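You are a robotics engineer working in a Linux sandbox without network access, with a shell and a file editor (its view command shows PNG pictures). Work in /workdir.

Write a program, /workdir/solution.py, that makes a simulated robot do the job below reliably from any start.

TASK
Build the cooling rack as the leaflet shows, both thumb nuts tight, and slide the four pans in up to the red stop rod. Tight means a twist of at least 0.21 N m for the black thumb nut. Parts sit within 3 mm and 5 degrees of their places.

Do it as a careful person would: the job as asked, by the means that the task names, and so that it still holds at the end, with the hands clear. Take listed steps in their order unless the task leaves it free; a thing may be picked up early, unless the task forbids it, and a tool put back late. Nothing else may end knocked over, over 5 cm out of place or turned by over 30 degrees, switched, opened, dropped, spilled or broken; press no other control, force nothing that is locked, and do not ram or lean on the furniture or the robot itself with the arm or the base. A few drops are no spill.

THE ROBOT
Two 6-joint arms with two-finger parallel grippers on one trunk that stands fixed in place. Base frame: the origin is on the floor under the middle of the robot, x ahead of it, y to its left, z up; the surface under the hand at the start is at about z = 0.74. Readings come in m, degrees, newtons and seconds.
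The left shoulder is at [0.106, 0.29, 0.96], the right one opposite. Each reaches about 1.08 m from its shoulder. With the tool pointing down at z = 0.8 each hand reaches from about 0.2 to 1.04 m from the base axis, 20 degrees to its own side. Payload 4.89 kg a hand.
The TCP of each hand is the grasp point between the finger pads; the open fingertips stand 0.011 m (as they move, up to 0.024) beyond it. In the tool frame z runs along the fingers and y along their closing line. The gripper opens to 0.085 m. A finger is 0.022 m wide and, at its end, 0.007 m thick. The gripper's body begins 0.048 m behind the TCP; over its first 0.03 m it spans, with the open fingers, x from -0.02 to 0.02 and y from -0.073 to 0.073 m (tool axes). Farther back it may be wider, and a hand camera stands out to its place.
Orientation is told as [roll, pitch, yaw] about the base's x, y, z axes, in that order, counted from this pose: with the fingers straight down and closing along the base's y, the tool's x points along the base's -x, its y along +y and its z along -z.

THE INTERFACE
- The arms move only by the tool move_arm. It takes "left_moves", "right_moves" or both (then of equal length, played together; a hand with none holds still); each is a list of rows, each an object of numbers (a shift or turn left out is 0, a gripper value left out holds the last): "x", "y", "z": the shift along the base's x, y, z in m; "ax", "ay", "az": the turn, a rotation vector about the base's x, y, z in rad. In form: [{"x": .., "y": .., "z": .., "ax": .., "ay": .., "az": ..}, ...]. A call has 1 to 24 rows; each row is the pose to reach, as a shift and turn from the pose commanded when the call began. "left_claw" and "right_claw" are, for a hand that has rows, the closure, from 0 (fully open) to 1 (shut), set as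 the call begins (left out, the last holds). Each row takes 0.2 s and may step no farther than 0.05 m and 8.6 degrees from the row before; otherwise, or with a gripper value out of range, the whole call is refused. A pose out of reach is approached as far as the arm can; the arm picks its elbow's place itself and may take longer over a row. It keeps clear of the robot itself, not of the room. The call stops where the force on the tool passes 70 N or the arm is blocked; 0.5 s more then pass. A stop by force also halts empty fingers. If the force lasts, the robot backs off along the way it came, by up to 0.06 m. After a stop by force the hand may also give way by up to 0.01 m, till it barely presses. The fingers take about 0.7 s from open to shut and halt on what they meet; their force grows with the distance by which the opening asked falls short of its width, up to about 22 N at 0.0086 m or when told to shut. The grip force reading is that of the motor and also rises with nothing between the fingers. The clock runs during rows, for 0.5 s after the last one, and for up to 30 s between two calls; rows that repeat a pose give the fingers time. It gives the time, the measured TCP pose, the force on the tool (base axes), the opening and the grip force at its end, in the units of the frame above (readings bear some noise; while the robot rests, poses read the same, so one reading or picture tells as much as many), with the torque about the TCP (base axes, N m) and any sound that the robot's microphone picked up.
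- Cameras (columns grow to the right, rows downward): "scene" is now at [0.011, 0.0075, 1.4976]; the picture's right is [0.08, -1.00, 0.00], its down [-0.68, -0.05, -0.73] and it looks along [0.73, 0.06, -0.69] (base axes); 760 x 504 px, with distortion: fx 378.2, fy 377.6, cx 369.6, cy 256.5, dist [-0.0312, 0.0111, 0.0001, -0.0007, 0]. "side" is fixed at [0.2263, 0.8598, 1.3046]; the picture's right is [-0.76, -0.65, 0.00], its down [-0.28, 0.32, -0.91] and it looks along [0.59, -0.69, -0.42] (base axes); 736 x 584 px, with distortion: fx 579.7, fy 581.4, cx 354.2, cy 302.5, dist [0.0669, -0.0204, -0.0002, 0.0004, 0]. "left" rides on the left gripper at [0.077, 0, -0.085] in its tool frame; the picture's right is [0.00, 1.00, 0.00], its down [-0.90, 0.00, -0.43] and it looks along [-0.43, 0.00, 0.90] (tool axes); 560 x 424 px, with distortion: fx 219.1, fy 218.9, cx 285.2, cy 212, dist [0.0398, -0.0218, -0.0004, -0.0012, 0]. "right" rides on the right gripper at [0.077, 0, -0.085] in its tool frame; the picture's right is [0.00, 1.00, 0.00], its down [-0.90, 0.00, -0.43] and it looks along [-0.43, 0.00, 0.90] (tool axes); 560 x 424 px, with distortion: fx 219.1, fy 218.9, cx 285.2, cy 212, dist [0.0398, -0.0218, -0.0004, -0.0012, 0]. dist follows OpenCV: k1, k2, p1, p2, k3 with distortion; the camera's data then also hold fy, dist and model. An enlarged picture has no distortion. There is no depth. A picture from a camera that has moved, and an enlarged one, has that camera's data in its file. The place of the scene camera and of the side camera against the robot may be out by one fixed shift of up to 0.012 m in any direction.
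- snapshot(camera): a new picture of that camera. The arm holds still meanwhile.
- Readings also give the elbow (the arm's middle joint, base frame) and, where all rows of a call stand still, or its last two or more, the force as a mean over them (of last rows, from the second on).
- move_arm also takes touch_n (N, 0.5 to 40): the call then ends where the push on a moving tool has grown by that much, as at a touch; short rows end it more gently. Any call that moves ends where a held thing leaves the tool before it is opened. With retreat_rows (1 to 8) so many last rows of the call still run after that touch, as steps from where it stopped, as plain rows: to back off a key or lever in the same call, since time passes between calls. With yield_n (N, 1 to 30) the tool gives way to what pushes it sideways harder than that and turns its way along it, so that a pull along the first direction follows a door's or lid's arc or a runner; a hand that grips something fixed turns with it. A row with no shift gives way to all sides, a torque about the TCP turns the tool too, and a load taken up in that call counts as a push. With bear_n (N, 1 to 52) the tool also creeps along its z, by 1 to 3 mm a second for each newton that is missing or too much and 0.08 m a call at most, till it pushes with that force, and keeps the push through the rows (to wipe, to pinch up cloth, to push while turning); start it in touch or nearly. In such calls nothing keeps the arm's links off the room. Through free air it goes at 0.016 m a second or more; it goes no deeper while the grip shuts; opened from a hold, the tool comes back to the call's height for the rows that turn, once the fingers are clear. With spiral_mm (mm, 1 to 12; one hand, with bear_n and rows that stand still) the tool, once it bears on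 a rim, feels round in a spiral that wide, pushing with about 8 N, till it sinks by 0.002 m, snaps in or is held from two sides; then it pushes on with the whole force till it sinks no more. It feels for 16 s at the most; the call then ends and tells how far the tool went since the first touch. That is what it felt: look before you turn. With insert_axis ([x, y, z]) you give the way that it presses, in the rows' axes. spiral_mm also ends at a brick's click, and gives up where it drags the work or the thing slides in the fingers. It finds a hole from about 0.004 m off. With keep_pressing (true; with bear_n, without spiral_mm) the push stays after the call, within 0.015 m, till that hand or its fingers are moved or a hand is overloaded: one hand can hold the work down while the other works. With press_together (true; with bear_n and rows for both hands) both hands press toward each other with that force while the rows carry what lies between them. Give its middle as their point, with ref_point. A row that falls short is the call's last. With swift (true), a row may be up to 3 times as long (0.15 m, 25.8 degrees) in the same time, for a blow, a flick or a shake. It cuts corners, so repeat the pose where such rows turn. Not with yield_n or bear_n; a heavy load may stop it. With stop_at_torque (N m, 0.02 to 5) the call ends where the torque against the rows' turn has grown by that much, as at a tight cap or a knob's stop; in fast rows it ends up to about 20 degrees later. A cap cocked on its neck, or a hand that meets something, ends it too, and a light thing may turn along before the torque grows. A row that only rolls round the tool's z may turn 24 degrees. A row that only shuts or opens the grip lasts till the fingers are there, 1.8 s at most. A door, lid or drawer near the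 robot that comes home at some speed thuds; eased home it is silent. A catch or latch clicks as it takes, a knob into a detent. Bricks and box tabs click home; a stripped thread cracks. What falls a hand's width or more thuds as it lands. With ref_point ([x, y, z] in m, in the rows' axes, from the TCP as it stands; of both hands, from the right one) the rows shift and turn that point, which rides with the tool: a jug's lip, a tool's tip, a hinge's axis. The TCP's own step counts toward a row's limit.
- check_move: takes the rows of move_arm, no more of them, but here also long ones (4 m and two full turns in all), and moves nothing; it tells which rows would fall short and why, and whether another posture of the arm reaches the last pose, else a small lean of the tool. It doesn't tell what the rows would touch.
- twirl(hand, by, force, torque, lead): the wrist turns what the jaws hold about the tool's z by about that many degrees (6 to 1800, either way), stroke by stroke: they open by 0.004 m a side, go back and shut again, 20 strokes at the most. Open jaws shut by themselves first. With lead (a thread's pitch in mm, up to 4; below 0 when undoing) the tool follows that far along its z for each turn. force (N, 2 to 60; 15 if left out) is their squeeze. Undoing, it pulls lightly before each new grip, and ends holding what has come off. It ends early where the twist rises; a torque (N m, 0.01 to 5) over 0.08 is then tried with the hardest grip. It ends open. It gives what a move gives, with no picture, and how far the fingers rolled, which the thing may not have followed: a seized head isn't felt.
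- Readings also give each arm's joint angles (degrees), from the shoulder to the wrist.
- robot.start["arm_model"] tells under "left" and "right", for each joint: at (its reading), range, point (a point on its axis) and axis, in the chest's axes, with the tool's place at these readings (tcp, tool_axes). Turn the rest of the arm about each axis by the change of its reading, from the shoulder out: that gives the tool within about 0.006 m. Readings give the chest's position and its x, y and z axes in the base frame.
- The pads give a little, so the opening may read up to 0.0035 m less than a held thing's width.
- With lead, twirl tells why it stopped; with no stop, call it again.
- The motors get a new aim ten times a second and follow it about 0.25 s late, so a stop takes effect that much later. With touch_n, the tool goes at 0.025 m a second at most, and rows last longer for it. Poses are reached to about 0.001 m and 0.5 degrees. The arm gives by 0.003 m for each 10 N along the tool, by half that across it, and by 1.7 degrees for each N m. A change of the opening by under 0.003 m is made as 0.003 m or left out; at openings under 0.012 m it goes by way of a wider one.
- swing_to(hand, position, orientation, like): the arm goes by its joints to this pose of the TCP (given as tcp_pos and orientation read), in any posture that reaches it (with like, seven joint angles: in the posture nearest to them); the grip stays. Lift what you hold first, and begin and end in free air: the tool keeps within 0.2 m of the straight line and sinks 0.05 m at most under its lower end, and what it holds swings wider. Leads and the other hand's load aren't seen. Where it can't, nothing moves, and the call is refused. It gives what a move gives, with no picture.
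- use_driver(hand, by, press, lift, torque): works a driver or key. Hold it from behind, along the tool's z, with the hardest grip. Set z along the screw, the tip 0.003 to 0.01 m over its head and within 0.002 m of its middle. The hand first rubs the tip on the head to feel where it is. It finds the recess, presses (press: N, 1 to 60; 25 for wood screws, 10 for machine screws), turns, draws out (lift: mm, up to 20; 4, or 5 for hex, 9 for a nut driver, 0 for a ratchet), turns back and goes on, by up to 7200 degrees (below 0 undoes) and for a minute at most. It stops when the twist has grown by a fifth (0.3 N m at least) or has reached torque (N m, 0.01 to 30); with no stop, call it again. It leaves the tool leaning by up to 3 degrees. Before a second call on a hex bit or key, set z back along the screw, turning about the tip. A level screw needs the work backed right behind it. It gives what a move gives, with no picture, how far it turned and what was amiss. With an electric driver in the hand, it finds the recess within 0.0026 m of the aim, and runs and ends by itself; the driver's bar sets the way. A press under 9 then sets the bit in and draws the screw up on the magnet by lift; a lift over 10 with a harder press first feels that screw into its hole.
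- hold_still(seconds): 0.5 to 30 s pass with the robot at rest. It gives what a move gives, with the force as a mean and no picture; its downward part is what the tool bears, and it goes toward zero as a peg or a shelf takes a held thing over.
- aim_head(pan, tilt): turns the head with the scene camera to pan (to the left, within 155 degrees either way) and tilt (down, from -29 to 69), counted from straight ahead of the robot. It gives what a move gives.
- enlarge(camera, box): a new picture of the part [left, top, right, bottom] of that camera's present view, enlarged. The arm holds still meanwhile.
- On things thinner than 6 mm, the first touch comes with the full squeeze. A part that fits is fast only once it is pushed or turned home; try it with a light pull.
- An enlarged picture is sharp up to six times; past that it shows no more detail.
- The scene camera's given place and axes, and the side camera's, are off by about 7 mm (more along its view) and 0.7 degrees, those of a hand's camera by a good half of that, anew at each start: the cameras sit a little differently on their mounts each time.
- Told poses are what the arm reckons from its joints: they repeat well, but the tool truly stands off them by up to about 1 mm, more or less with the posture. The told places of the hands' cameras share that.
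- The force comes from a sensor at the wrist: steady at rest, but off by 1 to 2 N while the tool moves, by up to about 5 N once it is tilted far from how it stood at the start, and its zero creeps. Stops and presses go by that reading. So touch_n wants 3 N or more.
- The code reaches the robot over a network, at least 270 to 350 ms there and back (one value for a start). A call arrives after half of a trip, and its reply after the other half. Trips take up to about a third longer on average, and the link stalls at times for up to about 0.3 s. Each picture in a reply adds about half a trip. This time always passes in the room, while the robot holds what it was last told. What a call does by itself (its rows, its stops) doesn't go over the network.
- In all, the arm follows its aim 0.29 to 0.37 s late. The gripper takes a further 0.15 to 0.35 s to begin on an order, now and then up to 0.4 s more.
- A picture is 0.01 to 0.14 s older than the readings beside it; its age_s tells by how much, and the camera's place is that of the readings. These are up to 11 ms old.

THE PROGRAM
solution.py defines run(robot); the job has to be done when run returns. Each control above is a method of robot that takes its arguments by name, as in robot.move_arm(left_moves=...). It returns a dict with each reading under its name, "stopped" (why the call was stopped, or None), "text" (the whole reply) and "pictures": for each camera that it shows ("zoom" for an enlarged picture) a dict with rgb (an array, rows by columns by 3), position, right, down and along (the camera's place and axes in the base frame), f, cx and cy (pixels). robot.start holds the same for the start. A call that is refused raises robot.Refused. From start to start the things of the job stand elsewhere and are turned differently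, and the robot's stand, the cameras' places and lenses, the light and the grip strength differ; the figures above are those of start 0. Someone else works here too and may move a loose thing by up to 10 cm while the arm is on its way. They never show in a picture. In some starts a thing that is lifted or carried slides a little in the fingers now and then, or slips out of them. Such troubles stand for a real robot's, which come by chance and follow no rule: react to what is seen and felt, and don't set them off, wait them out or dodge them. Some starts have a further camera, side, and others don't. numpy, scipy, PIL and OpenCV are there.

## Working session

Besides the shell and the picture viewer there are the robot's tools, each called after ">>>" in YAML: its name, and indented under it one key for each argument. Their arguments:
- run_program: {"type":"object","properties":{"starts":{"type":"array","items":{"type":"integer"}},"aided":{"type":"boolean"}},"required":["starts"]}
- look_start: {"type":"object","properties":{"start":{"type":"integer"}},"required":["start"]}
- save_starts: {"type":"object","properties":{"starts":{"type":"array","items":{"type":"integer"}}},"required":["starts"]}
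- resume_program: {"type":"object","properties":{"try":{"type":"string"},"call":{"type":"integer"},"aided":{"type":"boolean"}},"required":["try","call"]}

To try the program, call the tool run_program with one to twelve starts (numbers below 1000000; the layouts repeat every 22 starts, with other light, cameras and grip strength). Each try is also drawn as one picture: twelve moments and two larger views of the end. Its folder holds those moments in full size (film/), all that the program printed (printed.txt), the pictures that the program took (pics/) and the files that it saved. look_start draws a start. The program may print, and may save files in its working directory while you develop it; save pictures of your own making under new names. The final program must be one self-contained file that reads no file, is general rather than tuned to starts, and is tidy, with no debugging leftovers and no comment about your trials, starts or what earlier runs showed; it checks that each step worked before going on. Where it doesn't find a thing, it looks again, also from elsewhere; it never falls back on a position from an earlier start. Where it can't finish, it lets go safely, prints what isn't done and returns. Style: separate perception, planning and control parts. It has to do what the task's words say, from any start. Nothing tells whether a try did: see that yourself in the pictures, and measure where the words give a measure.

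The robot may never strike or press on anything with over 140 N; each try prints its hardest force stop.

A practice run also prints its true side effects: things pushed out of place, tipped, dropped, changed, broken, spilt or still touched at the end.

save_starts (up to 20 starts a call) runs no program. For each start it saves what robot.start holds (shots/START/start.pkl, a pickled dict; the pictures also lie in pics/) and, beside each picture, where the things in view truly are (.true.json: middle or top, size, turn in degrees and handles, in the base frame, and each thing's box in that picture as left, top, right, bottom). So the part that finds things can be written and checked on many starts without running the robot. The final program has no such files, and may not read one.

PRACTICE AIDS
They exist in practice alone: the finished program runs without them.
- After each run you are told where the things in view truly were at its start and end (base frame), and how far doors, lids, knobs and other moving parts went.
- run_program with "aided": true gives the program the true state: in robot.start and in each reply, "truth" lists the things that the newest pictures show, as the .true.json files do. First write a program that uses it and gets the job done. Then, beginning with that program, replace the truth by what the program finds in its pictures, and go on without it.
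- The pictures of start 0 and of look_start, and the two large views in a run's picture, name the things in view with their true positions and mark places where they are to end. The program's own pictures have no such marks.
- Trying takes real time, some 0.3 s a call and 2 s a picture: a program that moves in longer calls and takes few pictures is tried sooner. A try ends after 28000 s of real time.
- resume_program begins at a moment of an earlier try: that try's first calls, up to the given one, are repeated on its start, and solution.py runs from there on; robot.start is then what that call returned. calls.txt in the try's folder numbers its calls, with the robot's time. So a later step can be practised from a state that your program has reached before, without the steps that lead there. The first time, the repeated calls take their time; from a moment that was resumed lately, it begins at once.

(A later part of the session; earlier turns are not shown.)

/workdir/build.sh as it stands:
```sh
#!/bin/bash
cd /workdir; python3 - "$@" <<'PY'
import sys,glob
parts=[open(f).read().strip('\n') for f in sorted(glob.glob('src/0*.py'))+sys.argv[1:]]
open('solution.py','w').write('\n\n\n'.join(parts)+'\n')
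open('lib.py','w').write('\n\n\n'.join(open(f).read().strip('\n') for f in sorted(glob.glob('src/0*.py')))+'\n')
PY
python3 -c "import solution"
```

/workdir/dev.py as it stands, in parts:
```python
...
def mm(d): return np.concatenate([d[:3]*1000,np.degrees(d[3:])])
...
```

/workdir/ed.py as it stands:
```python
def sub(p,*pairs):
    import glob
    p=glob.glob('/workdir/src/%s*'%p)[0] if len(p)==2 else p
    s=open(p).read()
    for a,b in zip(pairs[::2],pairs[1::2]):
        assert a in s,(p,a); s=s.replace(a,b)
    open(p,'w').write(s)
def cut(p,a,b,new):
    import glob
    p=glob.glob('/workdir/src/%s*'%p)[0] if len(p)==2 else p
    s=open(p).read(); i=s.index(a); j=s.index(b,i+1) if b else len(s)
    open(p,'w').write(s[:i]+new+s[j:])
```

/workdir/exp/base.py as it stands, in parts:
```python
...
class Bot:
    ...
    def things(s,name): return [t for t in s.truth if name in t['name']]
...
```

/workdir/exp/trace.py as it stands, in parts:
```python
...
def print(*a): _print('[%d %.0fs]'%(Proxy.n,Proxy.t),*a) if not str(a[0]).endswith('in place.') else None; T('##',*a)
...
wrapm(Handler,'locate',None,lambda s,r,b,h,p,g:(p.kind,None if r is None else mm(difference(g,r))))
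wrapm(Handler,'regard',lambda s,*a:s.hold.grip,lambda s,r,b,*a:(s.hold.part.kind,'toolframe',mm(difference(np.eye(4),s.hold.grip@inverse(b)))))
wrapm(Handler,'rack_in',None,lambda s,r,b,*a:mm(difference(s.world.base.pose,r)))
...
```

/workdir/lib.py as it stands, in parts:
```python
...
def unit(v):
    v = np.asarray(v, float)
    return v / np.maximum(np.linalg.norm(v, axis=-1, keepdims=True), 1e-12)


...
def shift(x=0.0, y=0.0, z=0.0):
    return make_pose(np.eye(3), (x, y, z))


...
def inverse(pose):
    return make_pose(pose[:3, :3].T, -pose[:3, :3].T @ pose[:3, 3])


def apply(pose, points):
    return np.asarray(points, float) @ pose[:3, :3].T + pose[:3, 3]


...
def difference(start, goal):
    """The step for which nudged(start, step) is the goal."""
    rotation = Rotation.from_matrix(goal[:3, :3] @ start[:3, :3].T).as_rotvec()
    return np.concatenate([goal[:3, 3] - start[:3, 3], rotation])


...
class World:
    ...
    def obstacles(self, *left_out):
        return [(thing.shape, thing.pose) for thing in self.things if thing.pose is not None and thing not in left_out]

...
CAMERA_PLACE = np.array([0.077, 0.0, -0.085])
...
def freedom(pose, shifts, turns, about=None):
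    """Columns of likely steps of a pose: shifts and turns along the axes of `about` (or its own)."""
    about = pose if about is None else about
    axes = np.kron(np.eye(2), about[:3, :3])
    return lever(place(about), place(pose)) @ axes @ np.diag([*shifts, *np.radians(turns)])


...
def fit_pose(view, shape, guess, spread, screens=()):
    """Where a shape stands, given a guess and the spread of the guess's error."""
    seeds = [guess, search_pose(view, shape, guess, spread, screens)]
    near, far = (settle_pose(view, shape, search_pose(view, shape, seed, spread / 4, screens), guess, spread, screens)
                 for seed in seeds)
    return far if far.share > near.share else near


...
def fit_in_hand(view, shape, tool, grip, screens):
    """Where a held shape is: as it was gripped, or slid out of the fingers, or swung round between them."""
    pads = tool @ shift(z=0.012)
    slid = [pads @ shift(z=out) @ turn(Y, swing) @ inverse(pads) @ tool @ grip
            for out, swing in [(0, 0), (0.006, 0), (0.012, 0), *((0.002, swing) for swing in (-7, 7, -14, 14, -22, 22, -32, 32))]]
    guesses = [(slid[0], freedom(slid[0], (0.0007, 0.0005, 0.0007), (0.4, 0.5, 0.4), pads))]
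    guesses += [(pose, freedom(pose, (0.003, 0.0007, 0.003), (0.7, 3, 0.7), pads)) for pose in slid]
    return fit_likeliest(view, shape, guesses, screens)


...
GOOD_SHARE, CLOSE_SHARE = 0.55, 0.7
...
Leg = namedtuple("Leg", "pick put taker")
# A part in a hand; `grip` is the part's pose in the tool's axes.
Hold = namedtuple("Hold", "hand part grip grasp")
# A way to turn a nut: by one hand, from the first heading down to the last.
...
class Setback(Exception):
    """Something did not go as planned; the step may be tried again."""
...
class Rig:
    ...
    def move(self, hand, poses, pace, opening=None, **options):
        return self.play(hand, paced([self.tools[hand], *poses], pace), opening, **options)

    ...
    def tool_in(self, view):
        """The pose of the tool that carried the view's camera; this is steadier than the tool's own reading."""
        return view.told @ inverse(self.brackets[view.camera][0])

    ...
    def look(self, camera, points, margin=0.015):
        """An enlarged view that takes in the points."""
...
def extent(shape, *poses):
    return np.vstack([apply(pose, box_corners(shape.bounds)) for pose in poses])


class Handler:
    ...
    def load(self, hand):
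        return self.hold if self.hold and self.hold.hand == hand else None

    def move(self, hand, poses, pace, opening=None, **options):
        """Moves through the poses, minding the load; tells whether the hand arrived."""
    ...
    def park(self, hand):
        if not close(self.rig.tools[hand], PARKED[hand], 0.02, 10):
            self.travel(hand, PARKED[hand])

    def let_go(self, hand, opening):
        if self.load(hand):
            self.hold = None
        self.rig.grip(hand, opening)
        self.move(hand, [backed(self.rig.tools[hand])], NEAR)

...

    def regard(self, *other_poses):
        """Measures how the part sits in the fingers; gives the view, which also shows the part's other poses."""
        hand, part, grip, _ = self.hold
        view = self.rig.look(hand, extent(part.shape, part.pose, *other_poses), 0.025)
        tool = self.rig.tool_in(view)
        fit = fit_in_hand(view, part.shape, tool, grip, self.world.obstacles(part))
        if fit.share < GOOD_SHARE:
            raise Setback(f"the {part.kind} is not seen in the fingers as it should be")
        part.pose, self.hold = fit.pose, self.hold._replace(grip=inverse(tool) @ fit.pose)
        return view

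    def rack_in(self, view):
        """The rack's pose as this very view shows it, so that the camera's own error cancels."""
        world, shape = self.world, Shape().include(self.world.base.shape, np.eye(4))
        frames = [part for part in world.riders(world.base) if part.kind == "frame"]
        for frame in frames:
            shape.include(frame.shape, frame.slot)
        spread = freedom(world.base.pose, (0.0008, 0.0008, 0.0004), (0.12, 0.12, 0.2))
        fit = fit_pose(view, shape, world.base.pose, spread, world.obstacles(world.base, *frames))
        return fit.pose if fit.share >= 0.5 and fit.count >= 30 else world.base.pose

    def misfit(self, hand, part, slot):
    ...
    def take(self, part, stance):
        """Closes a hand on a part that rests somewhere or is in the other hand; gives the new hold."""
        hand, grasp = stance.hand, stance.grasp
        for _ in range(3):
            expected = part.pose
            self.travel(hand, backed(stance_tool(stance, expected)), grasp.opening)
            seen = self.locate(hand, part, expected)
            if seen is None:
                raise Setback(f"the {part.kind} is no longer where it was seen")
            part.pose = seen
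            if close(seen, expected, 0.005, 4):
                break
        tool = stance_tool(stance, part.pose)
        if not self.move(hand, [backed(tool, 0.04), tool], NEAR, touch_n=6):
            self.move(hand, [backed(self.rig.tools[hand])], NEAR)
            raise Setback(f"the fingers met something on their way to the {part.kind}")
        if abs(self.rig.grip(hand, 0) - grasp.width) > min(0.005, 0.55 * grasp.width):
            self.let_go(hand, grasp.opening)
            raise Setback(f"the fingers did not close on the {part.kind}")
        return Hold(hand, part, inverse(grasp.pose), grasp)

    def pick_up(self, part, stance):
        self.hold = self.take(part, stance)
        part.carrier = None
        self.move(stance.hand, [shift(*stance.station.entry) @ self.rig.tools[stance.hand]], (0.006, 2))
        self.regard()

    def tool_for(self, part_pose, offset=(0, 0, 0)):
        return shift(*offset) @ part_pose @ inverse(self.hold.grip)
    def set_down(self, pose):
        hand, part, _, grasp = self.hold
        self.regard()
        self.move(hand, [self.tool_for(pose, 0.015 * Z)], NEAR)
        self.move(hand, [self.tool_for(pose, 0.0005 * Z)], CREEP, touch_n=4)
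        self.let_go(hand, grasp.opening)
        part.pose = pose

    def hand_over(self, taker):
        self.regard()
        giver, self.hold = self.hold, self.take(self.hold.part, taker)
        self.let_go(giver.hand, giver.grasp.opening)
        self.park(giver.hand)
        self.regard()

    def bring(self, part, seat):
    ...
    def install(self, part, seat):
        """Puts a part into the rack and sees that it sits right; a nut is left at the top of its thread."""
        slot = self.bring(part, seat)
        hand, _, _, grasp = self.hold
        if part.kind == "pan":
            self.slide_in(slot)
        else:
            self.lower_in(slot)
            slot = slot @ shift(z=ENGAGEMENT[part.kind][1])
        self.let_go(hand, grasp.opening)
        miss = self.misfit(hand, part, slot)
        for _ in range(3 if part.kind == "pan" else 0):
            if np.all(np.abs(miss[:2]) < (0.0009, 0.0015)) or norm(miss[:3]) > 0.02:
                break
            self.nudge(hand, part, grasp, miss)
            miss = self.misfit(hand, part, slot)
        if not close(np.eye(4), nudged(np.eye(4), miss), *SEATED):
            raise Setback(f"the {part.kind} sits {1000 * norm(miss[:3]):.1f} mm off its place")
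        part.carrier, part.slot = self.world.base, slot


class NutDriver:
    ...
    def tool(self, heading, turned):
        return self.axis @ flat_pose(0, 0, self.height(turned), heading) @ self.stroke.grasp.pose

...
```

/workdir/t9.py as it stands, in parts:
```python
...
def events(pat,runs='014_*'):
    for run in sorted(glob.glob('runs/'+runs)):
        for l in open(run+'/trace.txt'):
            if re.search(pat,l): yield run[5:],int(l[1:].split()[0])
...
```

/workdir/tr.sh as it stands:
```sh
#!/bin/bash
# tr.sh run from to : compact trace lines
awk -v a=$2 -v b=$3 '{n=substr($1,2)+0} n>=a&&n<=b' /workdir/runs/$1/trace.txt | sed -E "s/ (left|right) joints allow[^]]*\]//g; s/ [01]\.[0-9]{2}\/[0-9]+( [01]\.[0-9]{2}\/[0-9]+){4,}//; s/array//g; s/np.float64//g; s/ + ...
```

```bash
cd /workdir; cat > t10.py <<'E'
from t9 import *
for run,n in events(r"\] regard \('(rod|nut|frame|bar)"):
    if (run[-1],n) in (('1',141),('1',145),('1',95)): continue
    v,w,s=load(run,n); h,i,_,g=s['hold']; p=w.things[i]; tool=v.told@inverse(s['brackets'][h][0]); grip=inverse(g[0])
    out=[]; pads=tool@shift(z=.012)
    for pre in (np.eye(4),shift(z=-.005)):
        g0=tool@pre@grip
        f=fit_pose(v,p.shape,g0,freedom(g0,(0.003, 0.0005, 0.003), (0.4, 2, 0.4),pads),w.obstacles(p)); out.append('%s %.2f/%d'%(mm(difference(grip,inverse(tool)@f.pose))[[0,1,2,4]].round(1),f.share,f.count))
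    print(run[-2:],n,p.kind,*out)
E
python3 t10.py
```

```text
t0 39 frame [ 1.6 -0.3 -1.4  0.2] 0.92/251 [ 1.5 -0.3 -1.7  0.1] 0.92/253
t0 41 frame [ 1.6 -0.6 -1.1  0.3] 0.86/253 [ 1.5 -0.6 -1.5  0.2] 0.85/254
t0 56 frame [-0.  -0.5 -0.8  0.1] 0.94/251 [-0.1 -0.5 -1.1 -0. ] 0.93/251
t0 59 frame [ 0.1 -0.7 -0.6  0.2] 0.90/251 [-0.  -0.7 -0.9  0.1] 0.90/251
t0 67 frame [ 0.5 -1.  -0.2  0.4] 0.75/259 [ 0.4 -1.  -0.5  0.2] 0.76/259
t0 69 frame [ 0.8 -1.1  0.2  0.3] 0.76/259 [ 0.4 -1.1 -0.4  0.1] 0.75/258
t0 84 rod [-0.2  0.1 -1.5 -0.1] 0.92/113 [-0.2  0.1 -1.3 -0.7] 0.93/113
t0 87 rod [-0.2  0.1 -1.4 -0.1] 0.93/113 [-0.2  0.1 -1.2 -0.6] 0.94/113
t0 107 bar [ 1.4 -0.   0.2  0.9] 0.94/71 [ 1.3 -0.   0.1  0.9] 0.94/71
t0 109 bar [ 1.1 -0.2  0.2  0.8] 0.92/71 [ 1.  -0.2  0.1  0.7] 0.94/71
t0 124 nut [-1.5  0.1  1.5  0. ] 1.00/58 [-1.1  0.1  1.2  0.2] 1.00/58
t0 126 nut [-1.3  0.1  1.3  0.1] 0.98/58 [-1.   0.1  0.9  0.3] 0.98/58
t0 245 nut [-1.6  0.2  1.7 -0.4] 1.00/56 [-1.   0.3  1.  -0.2] 1.00/56
t0 248 nut [-1.7  0.2  1.8 -0.5] 1.00/56 [-0.9  0.3  0.9 -0.3] 1.00/56
t1 39 frame [ 0.8 -0.8  0.7  0. ] 0.95/239 [ 0.6 -0.8 -0.4 -0.2] 0.94/239
t1 41 frame [11.8 -1.5 -0.   3.2] 0.88/251 [11.6 -1.5 -0.5  3.2] 0.88/249
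t1 43 frame [11.5 -1.5 -0.1  3.1] 0.92/249 [11.4 -1.5 -0.4  3. ] 0.91/248
t1 58 frame [ 0.5 -0.4 -0.1  0.1] 0.92/238 [ 0.3 -0.4 -0.5  0. ] 0.94/237
t1 60 frame [ 0.5 -0.7  0.   0.2] 0.90/240 [ 0.4 -0.7 -0.3  0.1] 0.89/237
t1 68 frame [ 1.  -1.3 -0.5  0.2] 0.86/233 [ 0.9 -1.3 -0.8  0.1] 0.86/233
t1 70 frame [ 1.1 -1.4  0.5  0.2] 0.88/233 [ 0.9 -1.4  0.1  0.1] 0.87/233
t1 86 rod [-0.  -0.4 -1.2  0.2] 0.94/112 [-0.1 -0.4 -1.1 -0.3] 0.95/112
t1 89 rod [-0.  -0.1 -1.2  0.3] 0.94/112 [-0.1 -0.1 -1.2 -0.2] 0.94/112
t1 93 rod [-0.  -0.1 -1.3  0.3] 0.96/112 [-0.3 -0.1 -2.7  0.3] 0.94/112
t1 110 bar [ 0.3 -0.4 -0.8 -0.1] 0.85/81 [ 0.2 -0.4 -0.9 -0.2] 0.87/75
t1 113 bar [ 5.1 -0.5  7.3  0.6] 0.92/86 [ 5.1 -0.5  7.3  0.6] 0.93/85
t1 115 bar [ 5.1 -0.4  7.3  0.6] 0.95/83 [ 5.1 -0.4  7.2  0.6] 0.95/83
t1 130 nut [-1.8 -0.4  1.   0.3] 1.00/60 [-1.5 -0.4  0.7  0.6] 1.00/60
t1 133 nut [-1.7 -0.4  0.9  0.4] 0.97/60 [-1.4 -0.4  0.6  0.7] 0.98/60
t1 137 nut [-1.8 -0.4  1.   0.3] 1.00/60 [-1.5 -0.4  0.7  0.6] 1.00/60
t1 238 nut [-0.7 -0.4  1.3  0.1] 0.98/60 [-0.5 -0.4  1.   0.3] 0.98/60
t1 241 nut [-0.8 -0.4  1.5 -0.2] 0.92/60 [-0.3 -0.4  1.   0.1] 0.92/60
t1 245 nut [-0.6 -0.4  1.4  0.6] 0.95/60 [-0.1 -0.4  0.9  0.9] 0.95/60
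t2 39 frame [ 1.9 -0.4 -0.1  0.5] 0.84/244 [ 1.8 -0.4 -0.4  0.4] 0.85/242
t2 41 frame [ 2.  -1.   0.5  0.7] 0.85/244 [ 1.8 -0.9 -0.1  0.6] 0.86/244
t2 56 frame [-0.2 -0.2  1.4 -0.2] 0.87/241 [-0.4 -0.1  1.1 -0.3] 0.86/241
t2 59 frame [-0.3 -0.4  1.8 -0.1] 0.86/241 [-0.2 -0.3  1.4 -0.1] 0.86/241
t2 67 frame [ 0.3  0.1  0.4 -0.1] 0.83/234 [-0.1 -0.  -0.7 -0.3] 0.85/234
t2 69 frame [ 0.3 -0.1  0.2 -0.2] 0.85/237 [ 0.2 -0.1 -0.2 -0.2] 0.85/238
t2 84 rod [ 0.2 -0.2  0.1  0.3] 0.96/110 [ 1.8 -0.2 -1.3  0.4] 0.90/112
t2 87 rod [ 0.3 -0.1 -0.   0.4] 0.94/112 [ 0.2 -0.1  0.1 -0.2] 0.94/112
```

```bash
cd /workdir; python3 - <<'E'
from ed import sub,cut
sub('03','''    guesses = [(slid[0], freedom(slid[0], (0.0007, 0.0005, 0.0007), (0.4, 0.5, 0.4), pads))]
    guesses += [(pose, freedom(pose, (0.003, 0.0007, 0.003), (0.7, 3, 0.7), pads)) for pose in slid]''','''    guesses = [(pose, freedom(pose, (0.0035, 0.0006, 0.0035), (0.6, 2.5, 0.6), pads)) for pose in slid]''')
sub('05','''# A part in a hand; `grip` is the part's pose in the tool's axes.
Hold = namedtuple("Hold", "hand part grip grasp")''','''# A part in a hand. In the tool's axes, `grip` is the part's pose and `bias` is by how much the camera misjudges it.
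Hold = namedtuple("Hold", "hand part grip grasp bias", defaults=[None])''')
cut('07','    def regard(self','    def rack_in','''    def regard(self, *other_poses):
        """Measures how the part sits in the fingers; gives the view, which also shows the part's other poses.

        One picture tells distance poorly. So the first, taken before the part has moved, serves as the yardstick.
        """
        hand, part, grip, _, bias = self.hold
        view = self.rig.look(hand, extent(part.shape, part.pose, *other_poses), 0.025)
        tool = self.rig.tool_in(view)
        fit = fit_in_hand(view, part.shape, tool, grip if bias is None else shift(*bias) @ grip, self.world.obstacles(part))
        if fit.share < GOOD_SHARE:
            raise Setback(f"the {part.kind} is not seen in the fingers as it should be")
        seen = inverse(tool) @ fit.pose
        if bias is None:
            middle = part.shape.points.mean(axis=0)
            ray = unit(apply(seen, middle) - CAMERA_PLACE)
            bias = ray * np.clip(ray @ (apply(seen, middle) - apply(grip, middle)), -0.004, 0.004)
        self.hold = self.hold._replace(grip=shift(*-bias) @ seen, bias=bias)
        part.pose = tool @ self.hold.grip
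        return view

''')
sub('07','''        return Hold(hand, part, inverse(grasp.pose), grasp)

    def pick_up(self, part, stance):
        self.hold = self.take(part, stance)
        part.carrier = None
        self.move(stance.hand, [shift(*stance.station.entry) @ self.rig.tools[stance.hand]], (0.006, 2))
        self.regard()
''','''        return Hold(hand, part, inverse(self.rig.tools[hand]) @ part.pose @ stance.twin, grasp)

    def pick_up(self, part, stance):
        self.hold = self.take(part, stance)
        self.regard()
        part.carrier = None
        self.move(stance.hand, [shift(*stance.station.entry) @ self.rig.tools[stance.hand]], (0.006, 2))
''','hand, part, _, grasp = self.hold','hand, part, _, grasp, _ = self.hold','hand, _, _, grasp = self.hold','hand, grasp = self.hold.hand, self.hold.grasp',
'''        self.let_go(giver.hand, giver.grasp.opening)
        self.park(giver.hand)
        self.regard()
''','''        self.regard()
        self.let_go(giver.hand, giver.grasp.opening)
''')
sub('/workdir/exp/trace.py',"mm(difference(np.eye(4),s.hold.grip@inverse(b))))","mm(difference(np.eye(4),s.hold.grip@inverse(b))),(s.hold.bias*1000).round(1),'%.2f'%max(f.share for f in FITS[-11:]))")
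E
./build.sh exp/trace.py; rm -f trace.txt
```

```text
(no output)
```

>>> run_program:
  starts: [2,3,4,5,6,7,8,9,10,11]

```text
start 2: the program ran to its end; ended at 412 s after 191 calls; force stops 0; side effects: none; picture: runs/015_start2/film.png
truly, at the start (base frame, m): side frame middle [0.902, 0.512, 0.857], turned -65.0 degrees; side frame middle [0.928, 0.458, 0.857], turned -65.0 degrees; red stop rod middle [0.806, 0.435, 0.838], turned 25.0 degrees; wooden top bar middle [0.912, -0.475, 0.754], turned -12.0 degrees; black bun pan middle [0.695, -0.211, 0.75], turned 97.0 degrees; silver bun pan middle [0.912, -0.247, 0.75], turned -168.0 degrees; black bun pan middle [0.996, 0.236, 0.75], turned 175.0 degrees; silver bun pan middle [0.729, 0.247, 0.75], turned -76.0 degrees; black thumb nut middle [0.903, -0.555, 0.747], turned 148.0 degrees; black thumb nut middle [0.656, -0.416, 0.747], turned -179.0 degrees
truly, at the end (base frame, m): side frame middle [0.86, -0.094, 0.855], turned 90.0 degrees; side frame middle [0.86, 0.094, 0.855], turned -90.0 degrees; red stop rod middle [0.933, 0.0, 0.836], turned 2.0 degrees; wooden top bar middle [0.86, 0.0, 0.959], turned 90.0 degrees; black bun pan middle [0.695, -0.211, 0.75], turned 97.0 degrees; silver bun pan middle [0.912, -0.247, 0.75], turned -168.0 degrees; black bun pan middle [0.996, 0.236, 0.75], turned 175.0 degrees; silver bun pan middle [0.729, 0.247, 0.75], turned -76.0 degrees; black thumb nut middle [0.903, -0.555, 0.747], turned 148.0 degrees; black thumb nut middle [0.86, -0.1, 0.96], turned -136.0 degrees; blue rack base middle [0.87, 0.0, 0.75], turned -90.0 degrees; leaflet middle [1.157, -0.319, 0.873], turned -91.0 degrees
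[191 411s] The right thumb nut is tight at 0.36 N m.
[191 411s] Trying again: the right hand has no clear way.
[191 411s] Trying again: the right hand has no clear way.
[191 411s] Trying again: the right hand has no clear way.
[191 411s] Trying again: the right hand has no clear way.
[191 411s] Trying again: the right hand has no clear way.
[191 411s] Trying again: the right hand has no clear way.
[191 411s] Trying again: the right hand has no clear way.
[191 411s] Giving up: the right hand has no clear way.
Traceback (most recent call last):
  File "solution.py", line 1980, in run
    JOB.perform()
    ~~~~~~~~~~~^^
  File "solution.py", line 1902, in perform
    self.stand_clear()
    ~~~~~~~~~~~~~~~~^^
  File "solution.py", line 1893, in stand_clear
    self.handler.park(hand)
    ~~~~~~~~~~~~~~~~~^^^^^^
  File "solution.py", line 1420, in park
    self.travel(hand, PARKED[hand])
    ~~~~~~~~~~~^^^^^^^^^^^^^^^^^^^^
  File "solution.py", line 1410, in travel
    raise Setback(f"the {hand} hand has no clear way")
<run_path>.Setback: the right hand has no clear way

real 504 cpu 24

start 3: the program ran to its end; ended at 802 s after 343 calls; force stops 0; side effects: none; picture: runs/015_start3/film.png
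truly, at the start (base frame, m): side frame middle [0.927, 0.473, 0.857], turned -94.0 degrees; side frame middle [0.923, 0.413, 0.857], turned -94.0 degrees; red stop rod middle [0.805, 0.451, 0.838], turned -4.0 degrees; wooden top bar middle [0.774, -0.315, 0.754], turned 90.0 degrees; black bun pan middle [0.681, -0.183, 0.75], turned -90.0 degrees; silver bun pan middle [0.901, -0.248, 0.75], turned -103.0 degrees; black bun pan middle [0.906, 0.243, 0.75], turned -97.0 degrees; silver bun pan middle [0.711, 0.261, 0.75], turned -107.0 degrees; black thumb nut middle [0.65, -0.333, 0.747], turned 126.0 degrees; black thumb nut middle [0.718, -0.466, 0.747], turned 75.0 degrees; wooden frame holder middle [0.89, 0.446, 0.751], turned -94.0 degrees
truly, at the end (base frame, m): side frame middle [0.86, -0.094, 0.855], turned 90.0 degrees; side frame middle [0.86, 0.094, 0.855], turned -90.0 degrees; red stop rod middle [0.933, 0.0, 0.837], turned -13.0 degrees; wooden top bar middle [0.859, 0.001, 0.959], turned -90.0 degrees; black bun pan middle [0.861, 0.001, 0.8], turned -90.0 degrees; silver bun pan middle [0.862, 0.0, 0.838], turned -90.0 degrees; black bun pan middle [0.86, 0.0, 0.876], turned -90.0 degrees; silver bun pan middle [0.861, 0.001, 0.914], turned 90.0 degrees; black thumb nut middle [0.86, -0.1, 0.96], turned 177.0 degrees; black thumb nut middle [0.86, 0.1, 0.96], turned 105.0 degrees
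[183 414s] The right thumb nut is tight at 0.40 N m.
[257 588s] The left thumb nut is tight at 0.35 N m.
[343 802s] The rack is built and the four pans are in.
real 994 cpu 36

start 4: the program ran to its end; ended at 954 s after 419 calls; force stops 0; side effects: none; picture: runs/015_start4/film.png
truly, at the start (base frame, m): side frame middle [0.927, 0.402, 0.857], turned -100.0 degrees; side frame middle [0.917, 0.343, 0.857], turned -100.0 degrees; red stop rod middle [0.804, 0.394, 0.838], turned -10.0 degrees; wooden top bar middle [0.718, -0.653, 0.754], turned -165.0 degrees; black bun pan middle [0.701, -0.399, 0.75], turned -97.0 degrees; silver bun pan middle [0.908, -0.414, 0.75], turned -27.0 degrees; black bun pan middle [0.933, 0.163, 0.75], turned -100.0 degrees; silver bun pan middle [0.69, 0.124, 0.75], turned -93.0 degrees; black thumb nut middle [0.724, -0.565, 0.747], turned 63.0 degrees; black thumb nut middle [0.919, -0.639, 0.747], turned 135.0 degrees; wooden frame holder middle [0.888, 0.38, 0.751], turned -100.0 degrees
truly, at the end (base frame, m): side frame middle [0.861, -0.193, 0.855], turned 90.0 degrees; side frame middle [0.86, -0.006, 0.855], turned -90.0 degrees; red stop rod middle [0.933, -0.099, 0.837], turned -28.0 degrees; wooden top bar middle [0.86, -0.1, 0.959], turned -89.0 degrees; black bun pan middle [0.862, -0.1, 0.876], turned 90.0 degrees; silver bun pan middle [0.861, -0.099, 0.914], turned -90.0 degrees; black bun pan middle [0.861, -0.1, 0.8], turned -90.0 degrees; silver bun pan middle [0.862, -0.1, 0.838], turned -90.0 degrees; black thumb nut middle [0.861, -0.199, 0.96], turned 176.0 degrees; black thumb nut middle [0.86, 0.0, 0.96], turned 177.0 degrees
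[180 421s] The right thumb nut is tight at 0.36 N m.
[333 739s] The left thumb nut is tight at 0.35 N m.
[376 845s] Trying again: the pan slipped out of the fingers.
[383 859s] Trying again: the fingers met something on their way to the pan.
[419 954s] The rack is built and the four pans are in.
real 1246 cpu 37

start 5: the program ran to its end; ended at 879 s after 373 calls; force stops 0; side effects: none; picture: runs/015_start5/film.png
truly, at the start (base frame, m): side frame middle [0.942, 0.426, 0.857], turned -87.0 degrees; side frame middle [0.946, 0.366, 0.857], turned -87.0 degrees; red stop rod middle [0.824, 0.391, 0.838], turned 3.0 degrees; wooden top bar middle [0.735, -0.437, 0.754], turned -177.0 degrees; black bun pan middle [0.687, -0.304, 0.75], turned -90.0 degrees; silver bun pan middle [0.896, -0.326, 0.75], turned -2.0 degrees; black bun pan middle [1.024, 0.185, 0.75], turned 163.0 degrees; silver bun pan middle [0.704, 0.192, 0.75], turned -99.0 degrees; black thumb nut middle [0.953, -0.468, 0.747], turned -159.0 degrees; black thumb nut middle [0.712, -0.515, 0.747], turned -26.0 degrees; wooden frame holder middle [0.909, 0.395, 0.751], turned -87.0 degrees
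truly, at the end (base frame, m): side frame middle [0.86, -0.144, 0.855], turned 90.0 degrees; side frame middle [0.86, 0.044, 0.855], turned -90.0 degrees; red stop rod middle [0.933, -0.05, 0.837], turned -15.0 degrees; wooden top bar middle [0.86, -0.049, 0.959], turned -90.0 degrees; black bun pan middle [0.862, -0.05, 0.8], turned -90.0 degrees; silver bun pan middle [0.862, -0.049, 0.914], turned -90.0 degrees; black bun pan middle [0.861, -0.05, 0.876], turned 90.0 degrees; silver bun pan middle [0.862, -0.051, 0.838], turned -90.0 degrees; black thumb nut middle [0.86, -0.15, 0.96], turned -117.0 degrees; black thumb nut middle [0.86, 0.05, 0.96], turned -1.0 degrees
[184 406s] The right thumb nut is tight at 0.35 N m.
[290 676s] The left thumb nut is tight at 0.38 N m.
[373 879s] The rack is built and the four pans are in.
real 1190 cpu 37

start 6: the program ran to its end; ended at 860 s after 365 calls; force stops 0; side effects: none; picture: runs/015_start6/film.png
truly, at the start (base frame, m): side frame middle [0.878, 0.516, 0.857], turned -93.0 degrees; side frame middle [0.875, 0.456, 0.857], turned -93.0 degrees; red stop rod middle [0.756, 0.493, 0.838], turned -3.0 degrees; wooden top bar middle [0.796, -0.362, 0.754], turned -176.0 degrees; black bun pan middle [0.706, -0.198, 0.75], turned 88.0 degrees; silver bun pan middle [0.879, -0.192, 0.75], turned -88.0 degrees; black bun pan middle [0.939, 0.335, 0.75], turned 176.0 degrees; silver bun pan middle [0.701, 0.303, 0.75], turned -96.0 degrees; black thumb nut middle [0.86, -0.438, 0.747], turned 170.0 degrees; black thumb nut middle [0.69, -0.449, 0.747], turned -49.0 degrees; wooden frame holder middle [0.841, 0.488, 0.751], turned -93.0 degrees
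truly, at the end (base frame, m): side frame middle [0.86, -0.044, 0.855], turned 90.0 degrees; side frame middle [0.86, 0.144, 0.855], turned -90.0 degrees; red stop rod middle [0.933, 0.05, 0.836], turned -29.0 degrees; wooden top bar middle [0.859, 0.05, 0.959], turned -90.0 degrees; black bun pan middle [0.861, 0.05, 0.8], turned 90.0 degrees; silver bun pan middle [0.861, 0.049, 0.838], turned -90.0 degrees; black bun pan middle [0.861, 0.05, 0.876], turned -90.0 degrees; silver bun pan middle [0.861, 0.049, 0.914], turned 89.0 degrees; black thumb nut middle [0.86, -0.05, 0.96], turned -147.0 degrees; black thumb nut middle [0.86, 0.15, 0.96], turned 7.0 degrees
[206 475s] The right thumb nut is tight at 0.36 N m.
[277 639s] The left thumb nut is tight at 0.37 N m.
[286 662s] Trying again: the pan slipped out of the fingers.
[365 860s] The rack is built and the four pans are in.
real 1118 cpu 38

start 7: the program ran to its end; ended at 894 s after 384 calls; force stops 0; side effects: none; picture: runs/015_start7/film.png
truly, at the start (base frame, m): side frame middle [0.853, 0.429, 0.857], turned -87.0 degrees; side frame middle [0.857, 0.369, 0.857], turned -87.0 degrees; red stop rod middle [0.735, 0.394, 0.838], turned 3.0 degrees; wooden top bar middle [0.879, -0.46, 0.754], turned -173.0 degrees; black bun pan middle [0.697, -0.254, 0.75], turned -94.0 degrees; silver bun pan middle [0.92, -0.304, 0.75], turned -82.0 degrees; black bun pan middle [1.015, 0.214, 0.75], turned -18.0 degrees; silver bun pan middle [0.688, 0.147, 0.75], turned -78.0 degrees; black thumb nut middle [0.942, -0.553, 0.747], turned 123.0 degrees; black thumb nut middle [0.745, -0.544, 0.747], turned 80.0 degrees; wooden frame holder middle [0.82, 0.399, 0.751], turned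 -87.0 degrees
truly, at the end (base frame, m): side frame middle [0.86, -0.144, 0.855], turned 90.0 degrees; side frame middle [0.86, 0.044, 0.855], turned -90.0 degrees; red stop rod middle [0.933, -0.05, 0.837], turned -30.0 degrees; wooden top bar middle [0.86, -0.05, 0.959], turned -90.0 degrees; black bun pan middle [0.862, -0.05, 0.8], turned -90.0 degrees; silver bun pan middle [0.862, -0.05, 0.914], turned -90.0 degrees; black bun pan middle [0.862, -0.049, 0.876], turned -90.0 degrees; silver bun pan middle [0.861, -0.049, 0.838], turned -90.0 degrees; black thumb nut middle [0.86, -0.15, 0.96], turned 166.0 degrees; black thumb nut middle [0.86, 0.05, 0.96], turned 106.0 degrees
[182 412s] The right thumb nut is tight at 0.35 N m.
[303 692s] The left thumb nut is tight at 0.37 N m.
[384 894s] The rack is built and the four pans are in.
real 1166 cpu 39

start 8: the program ran to its end; ended at 708 s after 359 calls; force stops 0; side effects: none; picture: runs/015_start8/film.png
truly, at the start (base frame, m): side frame middle [0.833, 0.399, 0.857], turned -90.0 degrees; side frame middle [0.834, 0.339, 0.857], turned -90.0 degrees; red stop rod middle [0.714, 0.369, 0.838], turned 0.0 degrees; wooden top bar middle [0.733, -0.464, 0.754], turned 171.0 degrees; black bun pan middle [0.708, -0.292, 0.75], turned -93.0 degrees; silver bun pan middle [0.869, -0.297, 0.75], turned -83.0 degrees; black bun pan middle [0.905, 0.203, 0.75], turned -88.0 degrees; silver bun pan middle [0.7, 0.199, 0.75], turned -89.0 degrees; black thumb nut middle [0.908, -0.459, 0.747], turned -71.0 degrees; black thumb nut middle [0.742, -0.574, 0.747], turned 19.0 degrees; wooden frame holder middle [0.799, 0.37, 0.751], turned -90.0 degrees; blue rack base middle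 [0.87, -0.05, 0.75], turned -90.0 degrees
truly, at the end (base frame, m): side frame middle [0.86, -0.144, 0.855], turned 90.0 degrees; side frame middle [0.86, 0.044, 0.855], turned -90.0 degrees; red stop rod middle [0.933, -0.05, 0.836], turned -43.0 degrees; wooden top bar middle [0.86, -0.05, 0.959], turned -90.0 degrees; black bun pan middle [0.708, -0.292, 0.75], turned -93.0 degrees; silver bun pan middle [0.869, -0.297, 0.75], turned -83.0 degrees; black bun pan middle [0.905, 0.203, 0.75], turned -88.0 degrees; silver bun pan middle [0.7, 0.199, 0.75], turned -89.0 degrees; black thumb nut middle [0.86, -0.15, 0.96], turned -25.0 degrees; black thumb nut middle [0.899, -0.303, 0.751], turned 173.0 degrees
[200 444s] The right thumb nut is tight at 0.30 N m.
[211 471s] Trying again: the nut slipped out of the fingers.
[233 508s] Trying again: not found: nut.
[254 541s] Trying again: not found: nut.
[275 574s] Trying again: not found: nut.
[296 608s] Trying again: not found: nut.
[317 641s] Trying again: not found: nut.
[338 675s] Trying again: not found: nut.
[359 708s] Giving up: not found: nut.
[359 708s] Not done: left thumb nut, lower black pan, lower silver pan, upper black pan, upper silver pan.
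real 833 cpu 32

start 9: the program ran to its end; ended at 1006 s after 411 calls; force stops 0; side effects: none; picture: runs/015_start9/film.png
truly, at the start (base frame, m): side frame middle [0.906, 0.371, 0.857], turned -109.0 degrees; side frame middle [0.886, 0.314, 0.857], turned -109.0 degrees; red stop rod middle [0.783, 0.382, 0.838], turned -19.0 degrees; wooden top bar middle [0.781, -0.622, 0.754], turned -176.0 degrees; black bun pan middle [0.727, -0.295, 0.75], turned -91.0 degrees; silver bun pan middle [0.915, -0.342, 0.75], turned -11.0 degrees; black bun pan middle [0.98, 0.166, 0.75], turned -7.0 degrees; silver bun pan middle [0.748, 0.125, 0.75], turned -88.0 degrees; black thumb nut middle [0.852, -0.549, 0.747], turned -120.0 degrees; black thumb nut middle [0.933, -0.496, 0.747], turned -3.0 degrees
truly, at the end (base frame, m): side frame middle [0.91, -0.194, 0.855], turned 90.0 degrees; side frame middle [0.91, -0.006, 0.855], turned -90.0 degrees; red stop rod middle [0.983, -0.1, 0.836], turned -44.0 degrees; wooden top bar middle [0.909, -0.101, 0.959], turned -90.0 degrees; black bun pan middle [0.911, -0.101, 0.8], turned -90.0 degrees; silver bun pan middle [0.91, -0.1, 0.838], turned -90.0 degrees; black bun pan middle [0.912, -0.1, 0.876], turned -90.0 degrees; silver bun pan middle [0.911, -0.1, 0.914], turned -90.0 degrees; black thumb nut middle [0.91, 0.0, 0.96], turned -108.0 degrees; black thumb nut middle [0.91, -0.2, 0.96], turned 42.0 degrees
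[209 514s] The right thumb nut is tight at 0.35 N m.
[328 798s] The left thumb nut is tight at 0.39 N m.
[411 1005s] The rack is built and the four pans are in.
real 1382 cpu 36

start 10: the program ran to its end; ended at 894 s after 356 calls; force stops 0; side effects: none; picture: runs/015_start10/film.png
truly, at the start (base frame, m): side frame middle [0.91, 0.42, 0.857], turned -108.0 degrees; side frame middle [0.892, 0.363, 0.857], turned -108.0 degrees; red stop rod middle [0.787, 0.429, 0.838], turned -18.0 degrees; wooden top bar middle [0.867, -0.445, 0.754], turned -10.0 degrees; black bun pan middle [0.702, -0.269, 0.75], turned -90.0 degrees; silver bun pan middle [0.891, -0.288, 0.75], turned 167.0 degrees; black bun pan middle [0.958, 0.202, 0.75], turned -94.0 degrees; silver bun pan middle [0.766, 0.194, 0.75], turned 177.0 degrees; black thumb nut middle [0.668, -0.479, 0.747], turned -118.0 degrees; black thumb nut middle [0.859, -0.525, 0.747], turned -61.0 degrees
truly, at the end (base frame, m): side frame middle [0.86, -0.144, 0.855], turned 90.0 degrees; side frame middle [0.86, 0.044, 0.855], turned -90.0 degrees; red stop rod middle [0.933, -0.05, 0.836], turned -45.0 degrees; wooden top bar middle [0.86, -0.05, 0.959], turned 91.0 degrees; black bun pan middle [0.861, -0.049, 0.8], turned -90.0 degrees; silver bun pan middle [0.861, -0.049, 0.838], turned 90.0 degrees; black bun pan middle [0.861, -0.049, 0.876], turned -90.0 degrees; silver bun pan middle [0.862, -0.05, 0.914], turned -90.0 degrees; black thumb nut middle [0.86, 0.05, 0.96], turned -74.0 degrees; black thumb nut middle [0.86, -0.149, 0.96], turned -20.0 degrees
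[100 233s] Trying again: the bar is no longer where it was seen.
[188 443s] The right thumb nut is tight at 0.36 N m.
[287 705s] The left thumb nut is tight at 0.35 N m.
[356 893s] The rack is built and the four pans are in.
real 1173 cpu 36

start 11: the program ran to its end; ended at 798 s after 493 calls; force stops 0; side effects: none; picture: runs/015_start11/film.png
truly, at the start (base frame, m): side frame middle [0.9, 0.517, 0.857], turned -77.0 degrees; side frame middle [0.913, 0.459, 0.857], turned -77.0 degrees; red stop rod middle [0.789, 0.463, 0.838], turned 13.0 degrees; wooden top bar middle [0.825, -0.385, 0.754], turned -5.0 degrees; black bun pan middle [0.691, -0.188, 0.75], turned 87.0 degrees; silver bun pan middle [0.895, -0.244, 0.75], turned -87.0 degrees; black bun pan middle [0.95, 0.276, 0.75], turned -59.0 degrees; silver bun pan middle [0.739, 0.288, 0.75], turned -88.0 degrees; black thumb nut middle [0.864, -0.444, 0.747], turned -179.0 degrees; black thumb nut middle [0.885, -0.497, 0.747], turned -24.0 degrees; wooden frame holder middle [0.872, 0.481, 0.751], turned -77.0 degrees
truly, at the end (base frame, m): side frame middle [0.86, -0.094, 0.855], turned 90.0 degrees; side frame middle [0.86, 0.094, 0.855], turned -90.0 degrees; red stop rod middle [0.933, 0.0, 0.836], turned -11.0 degrees; wooden top bar middle [0.859, -0.001, 0.959], turned 90.0 degrees; black bun pan middle [0.691, -0.188, 0.75], turned 87.0 degrees; silver bun pan middle [0.896, -0.244, 0.75], turned -87.0 degrees; black bun pan middle [0.95, 0.276, 0.75], turned -59.0 degrees; silver bun pan middle [0.739, 0.288, 0.75], turned -88.0 degrees; black thumb nut middle [0.855, -0.31, 0.757], turned -175.0 degrees; black thumb nut middle [0.885, -0.497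, 0.747], turned -24.0 degrees
[99 220s] Trying again: the bar is no longer where it was seen.
[129 285s] Trying again: the nut slipped out of the fingers.
[190 380s] Trying again: the nut does not go in.
[239 445s] Trying again: the nut does not go in.
[288 513s] Trying again: the nut does not go in.
[339 582s] Trying again: the nut does not go in.
[388 650s] Trying again: the nut does not go in.
[441 721s] Trying again: the nut does not go in.
[490 789s] Giving up: the nut does not go in.
[493 798s] Not done: right thumb nut, left thumb nut, lower black pan, lower silver pan, upper black pan, upper silver pan.
real 1118 cpu 56
```

```bash
cd /workdir; ./tr.sh 015_start4 369 386 '^[^s]*s\] (mv|loc|reg|next|##)' 170; echo; ./tr.sh 015_start6 282 286 'mv|reg' 150; echo; ./tr.sh 015_start8 205 211 'mv|reg' 150; echo; ./tr.sh 015_start11 122 150 '\] (mv|loc|reg|next|##)' 170
```

```text
[370 830s] next_leg ((1.1) right 0 seat) 
[370 830s] next_leg ((1.1) right 0 seat) 
[371 835s] mv r 11 [0.6122 -0.3863 0.8236] [-22.7 0.1 82.5] F [-1.8 -0.9 1.1] M [0.16 -0.17 0.07] w 0.0161 0.0
[372 835s] locate (pan ([-0.9 0.2 0.8 0.1 -0.2 0.2])) 0.98/344 0.98/344
[373 839s] mv r 5 {touch_n: 6} [0.6346 -0.3897 0.7689] [-22.8 0.1 82.6] F [-1.6 -1.0 1.5] M [0.17 -0.11 0.08] w 0.0161 0.0
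[374 841s] mv r 1 [0.6346 -0.3897 0.7689] [-22.7 0.1 82.6] F [-1.7 -0.9 1.4] M [0.15 -0.08 0.09] w 0.0035 23.4
[375 841s] regard (pan toolframe ([ 0.2 0.  0.1 0.  -0.1 -0. ]) ([ 0.1 0.1 -0.2]) 0.98)
[376 845s] mv r 6 [0.6344 -0.3898 0.8044] [-22.8 0.1 82.5] F [-1.8 -0.8 1.0] M [0.15 -0.16 0.05] w 0.0 22.1 stopped in row 6: the held thing left the tool; the commanded 
[376 845s] ## Trying again: the pan slipped out of the fingers.
[377 848s] mv r 11 [0.3995 -0.7597 1.0001] [0.0 -0.3 0.1] F [-0.7 -0.1 0.5] M [0.02 -0.12 0.0] w 0.0 21.7
[379 848s] next_leg ((1.1) right 0 seat) 
[379 848s] next_leg ((1.1) right 0 seat) 
[380 853s] mv r 11 [0.6142 -0.3885 0.824] [-22.3 0.2 83.1] F [-1.9 -1.0 0.9] M [0.16 -0.19 0.07] w 0.0161 0.1
[381 853s] locate (pan ([-1.  0.4 0.9 0.1 -0.2 0.1])) 0.95/344 0.95/344
[382 857s] mv r 5 {touch_n: 6} [0.6287 -0.3913 0.787] [-22.9 0.0 83.1] F [-1.5 -1.1 1.6] M [0.19 -0.14 0.08] w 0.0157 0.1 stopped in row 5: the force on the tool changed 
[383 859s] mv r 6 [0.6047 -0.3884 0.842] [-22.9 0.0 83.1] F [-1.4 -1.0 0.6] M [0.18 -0.13 0.05] w 0.0161 0.1
[383 859s] ## Trying again: the fingers met something on their way to the pan.
[384 862s] mv r 11 [0.3993 -0.7603 0.9997] [0.2 0.0 0.0] F [0.4 0.4 0.7] M [-0.04 0.03 -0.02] w 0.0161 0.1
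[386 862s] next_leg ((0.7) right 0 seat) 
[386 862s] next_leg ((0.7) right 0 seat) 

[283 656s] mv l 5 {touch_n: 6} [0.6394 -0.1955 0.7694] [22.7 0.1 -92.6] F [-0.3 -0.7 1.0] M [0.09 -0.02 0.04] w 0.016 0.1
[284 658s] mv l 1 [0.6394 -0.1955 0.7696] [22.5 0.1 -92.1] F [0.0 -0.9 1.4] M [0.08 0.07 0.04] w 0.0036 32.1
[285 658s] regard (pan toolframe ([ 0.4 0.1 0.2 -0.2 0.  0.2]) ([ 0.1 -0.1 -0.2]) 0.99)
[286 662s] mv l 6 [0.6386 -0.1953 0.8043] [22.7 0.1 -92.1] F [-0.3 -0.3 0.1] M [0.04 -0.08 0.02] w 0.0 28.7 stopped in row 6: the held thing left the 

[206 459s] mv r 5 {touch_n: 6} [0.7354 -0.57 0.7699] [-0.1 -21.9 -29.8] F [-0.1 1.0 0.5] M [-0.06 -0.01 0.0] w 0.0405 0.0
[207 460s] mv r 1 [0.7352 -0.57 0.7699] [-0.1 -21.9 -29.3] F [0.1 1.1 0.7] M [-0.05 0.05 -0.02] w 0.0281 39.9
[208 460s] regard (nut toolframe ([ 0.2 -0.1 0.1 0.  -0.2 -0. ]) ([-0.6 -0.  0.8]) 0.98)
[209 464s] mv r 6 [0.735 -0.5699 0.805] [-0.1 -21.9 -29.3] F [0.3 -0.1 -0.5] M [0.08 0.03 0.0] w 0.0281 39.6
[210 468s] mv r 18 [0.7748 -0.3523 1.0397] [0.2 -21.6 -8.7] F [0.9 0.0 0.7] M [0.1 0.12 0.0] w 0.0281 39.9
[211 471s] mv r 18 [0.8139 -0.1475 1.0397] [0.2 -21.6 11.3] F [1.0 -0.6 0.0] M [0.12 0.09 0.07] w 0.0 29.3 heard: thud stopped in row 8: the held thin

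[122 268s] next_leg ((2.5) right 1 seat) 
[122 268s] next_leg ((2.6) right 1 seat) 
[122 268s] next_leg ((2.5) right 1 seat) 
[123 274s] mv r 14 [0.8487 -0.4317 0.8252] [0.1 -15.0 -45.3] F [0.1 0.4 -0.3] M [-0.07 0.01 0.0] w 0.04 0.0
[124 274s] locate (nut ([-1.3 1.3 0.7 0.1 0.  1.2])) 1.00/86 1.00/86
[125 279s] mv r 5 {touch_n: 6} [0.8598 -0.4395 0.7675] [0.0 -14.9 -43.8] F [-0.5 -0.3 0.3] M [0.03 -0.06 0.06] w 0.04 0.1
[126 281s] mv r 1 [0.8599 -0.4394 0.7675] [0.0 -14.9 -43.8] F [-0.4 0.2 0.3] M [-0.02 -0.06 0.04] w 0.0281 38.4
[127 281s] regard (nut toolframe ([-0.7 0.9 -0.5 0.5 0.2 -0.2]) ([ 0. -0. -0.]) 0.98)
[128 284s] mv r 6 [0.8598 -0.4395 0.8022] [0.0 -14.9 -43.8] F [-0.3 0.0 -1.0] M [-0.02 -0.06 0.03] w 0.0281 39.0
[129 285s] mv r 22 [0.8597 -0.4392 0.9115] [0.0 -15.0 -43.8] F [-0.5 0.4 0.1] M [-0.03 -0.06 0.02] w 0.0 31.2 stopped in row 5: the held thing left the tool; the commande
[129 285s] ## Trying again: the nut slipped out of the fingers.
[130 289s] mv r 13 [0.4005 -0.7598 0.9999] [0.1 -0.1 0.1] F [-0.2 0.2 0.0] M [-0.04 -0.04 0.04] w 0.0 31.9
[132 289s] next_leg ((2.4) right 1 seat) 
[132 289s] next_leg ((2.4) right 1 seat) 
[132 289s] next_leg ((2.4) right 1 seat) 
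[133 295s] mv r 13 [0.794 -0.4388 0.8248] [-0.2 -14.9 -15.0] F [0.0 0.1 0.0] M [-0.02 -0.01 0.01] w 0.04 0.0
[134 295s] locate (nut ([ 1.6 0.2 -1.7 0.1 0.5 -0.2])) 0.77/86 0.77/86
[135 300s] mv r 6 {touch_n: 6} [0.8119 -0.4419 0.766] [0.0 -14.2 -15.1] F [-0.2 -0.1 0.1] M [-0.02 -0.02 0.02] w 0.04 0.0
[136 302s] mv r 1 [0.8118 -0.4418 0.766] [0.1 -14.3 -15.1] F [-0.3 0.0 0.4] M [0.0 -0.04 0.03] w 0.0268 38.5
[137 302s] regard (nut toolframe ([-13.  0.  -1.4 0.  36.  -0. ]) ([-0.3 -0.  0.4]) 0.85)
[138 305s] mv r 6 [0.8116 -0.4417 0.8008] [0.0 -14.2 -15.1] F [-0.3 -0.2 -0.7] M [0.03 -0.05 0.02] w 0.0268 39.2
[139 308s] mv r 13 [0.8063 -0.3268 1.0012] [7.3 -27.7 -4.1] F [0.5 -0.2 -1.0] M [0.03 0.0 0.0] w 0.0268 38.4
[140 312s] mv r 12 [0.8468 -0.1072 0.9983] [0.6 -51.0 30.1] F [0.6 -0.4 -0.7] M [0.09 -0.02 0.04] w 0.0268 38.8
[141 312s] regard (nut toolframe ([-5.2 -0.  3.8 -0.1 37.8 0.2]) ([-0.3 -0.  0.4]) 1.00)
[142 316s] mv r 11 [0.8443 -0.1092 0.9915] [4.4 -88.8 25.5] F [1.3 -0.4 -0.8] M [0.1 -0.09 0.13] w 0.0268 38.6
[143 316s] regard (nut toolframe ([-0.5 0.1 0.4 -0.  1.2 -0.1]) ([-0.3 -0.  0.4]) 1.00)
[144 318s] mv r 1 {touch_n: 6} [0.8446 -0.1094 0.981] [147.8 -90.0 -117.2] F [1.3 -0.4 -0.5] M [0.09 -0.05 0.11] w 0.0268 38.6
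[145 320s] mv r 9 {touch_n: 4} [0.8446 -0.1095 0.9769] [92.6 -90.0 -62.0] F [1.5 -0.2 -1.1] M [0.13 -0.14 0.1] w 0.0264 39.1 stopped in row 6: the force on the tool chang
[146 321s] mv r 2 [0.8444 -0.1094 0.9889] [91.2 -90.0 -60.7] F [1.4 -0.8 -1.6] M [0.16 -0.2 0.16] w 0.026 39.2
[147 321s] regard (nut toolframe ([-1.1 -0.  0.5 0.  -0.5 -0.1]) ([-0.3 -0.  0.4]) 1.00)
[148 323s] mv r 1 {touch_n: 6} [0.8442 -0.1082 0.9803] [31.1 -89.5 -0.6] F [1.7 -0.2 -0.6] M [0.09 -0.08 0.11] w 0.026 38.5
[149 325s] mv r 9 {touch_n: 4} [0.8443 -0.1084 0.976] [30.5 -89.5 0.1] F [1.8 -0.3 -0.2] M [0.13 -0.12 0.17] w 0.026 39.1 stopped in row 6: the force on the tool changed 
[150 326s] mv r 2 [0.8444 -0.1083 0.9881] [29.4 -89.5 1.2] F [1.7 -0.7 -1.7] M [0.16 -0.21 0.16] w 0.026 38.8
```

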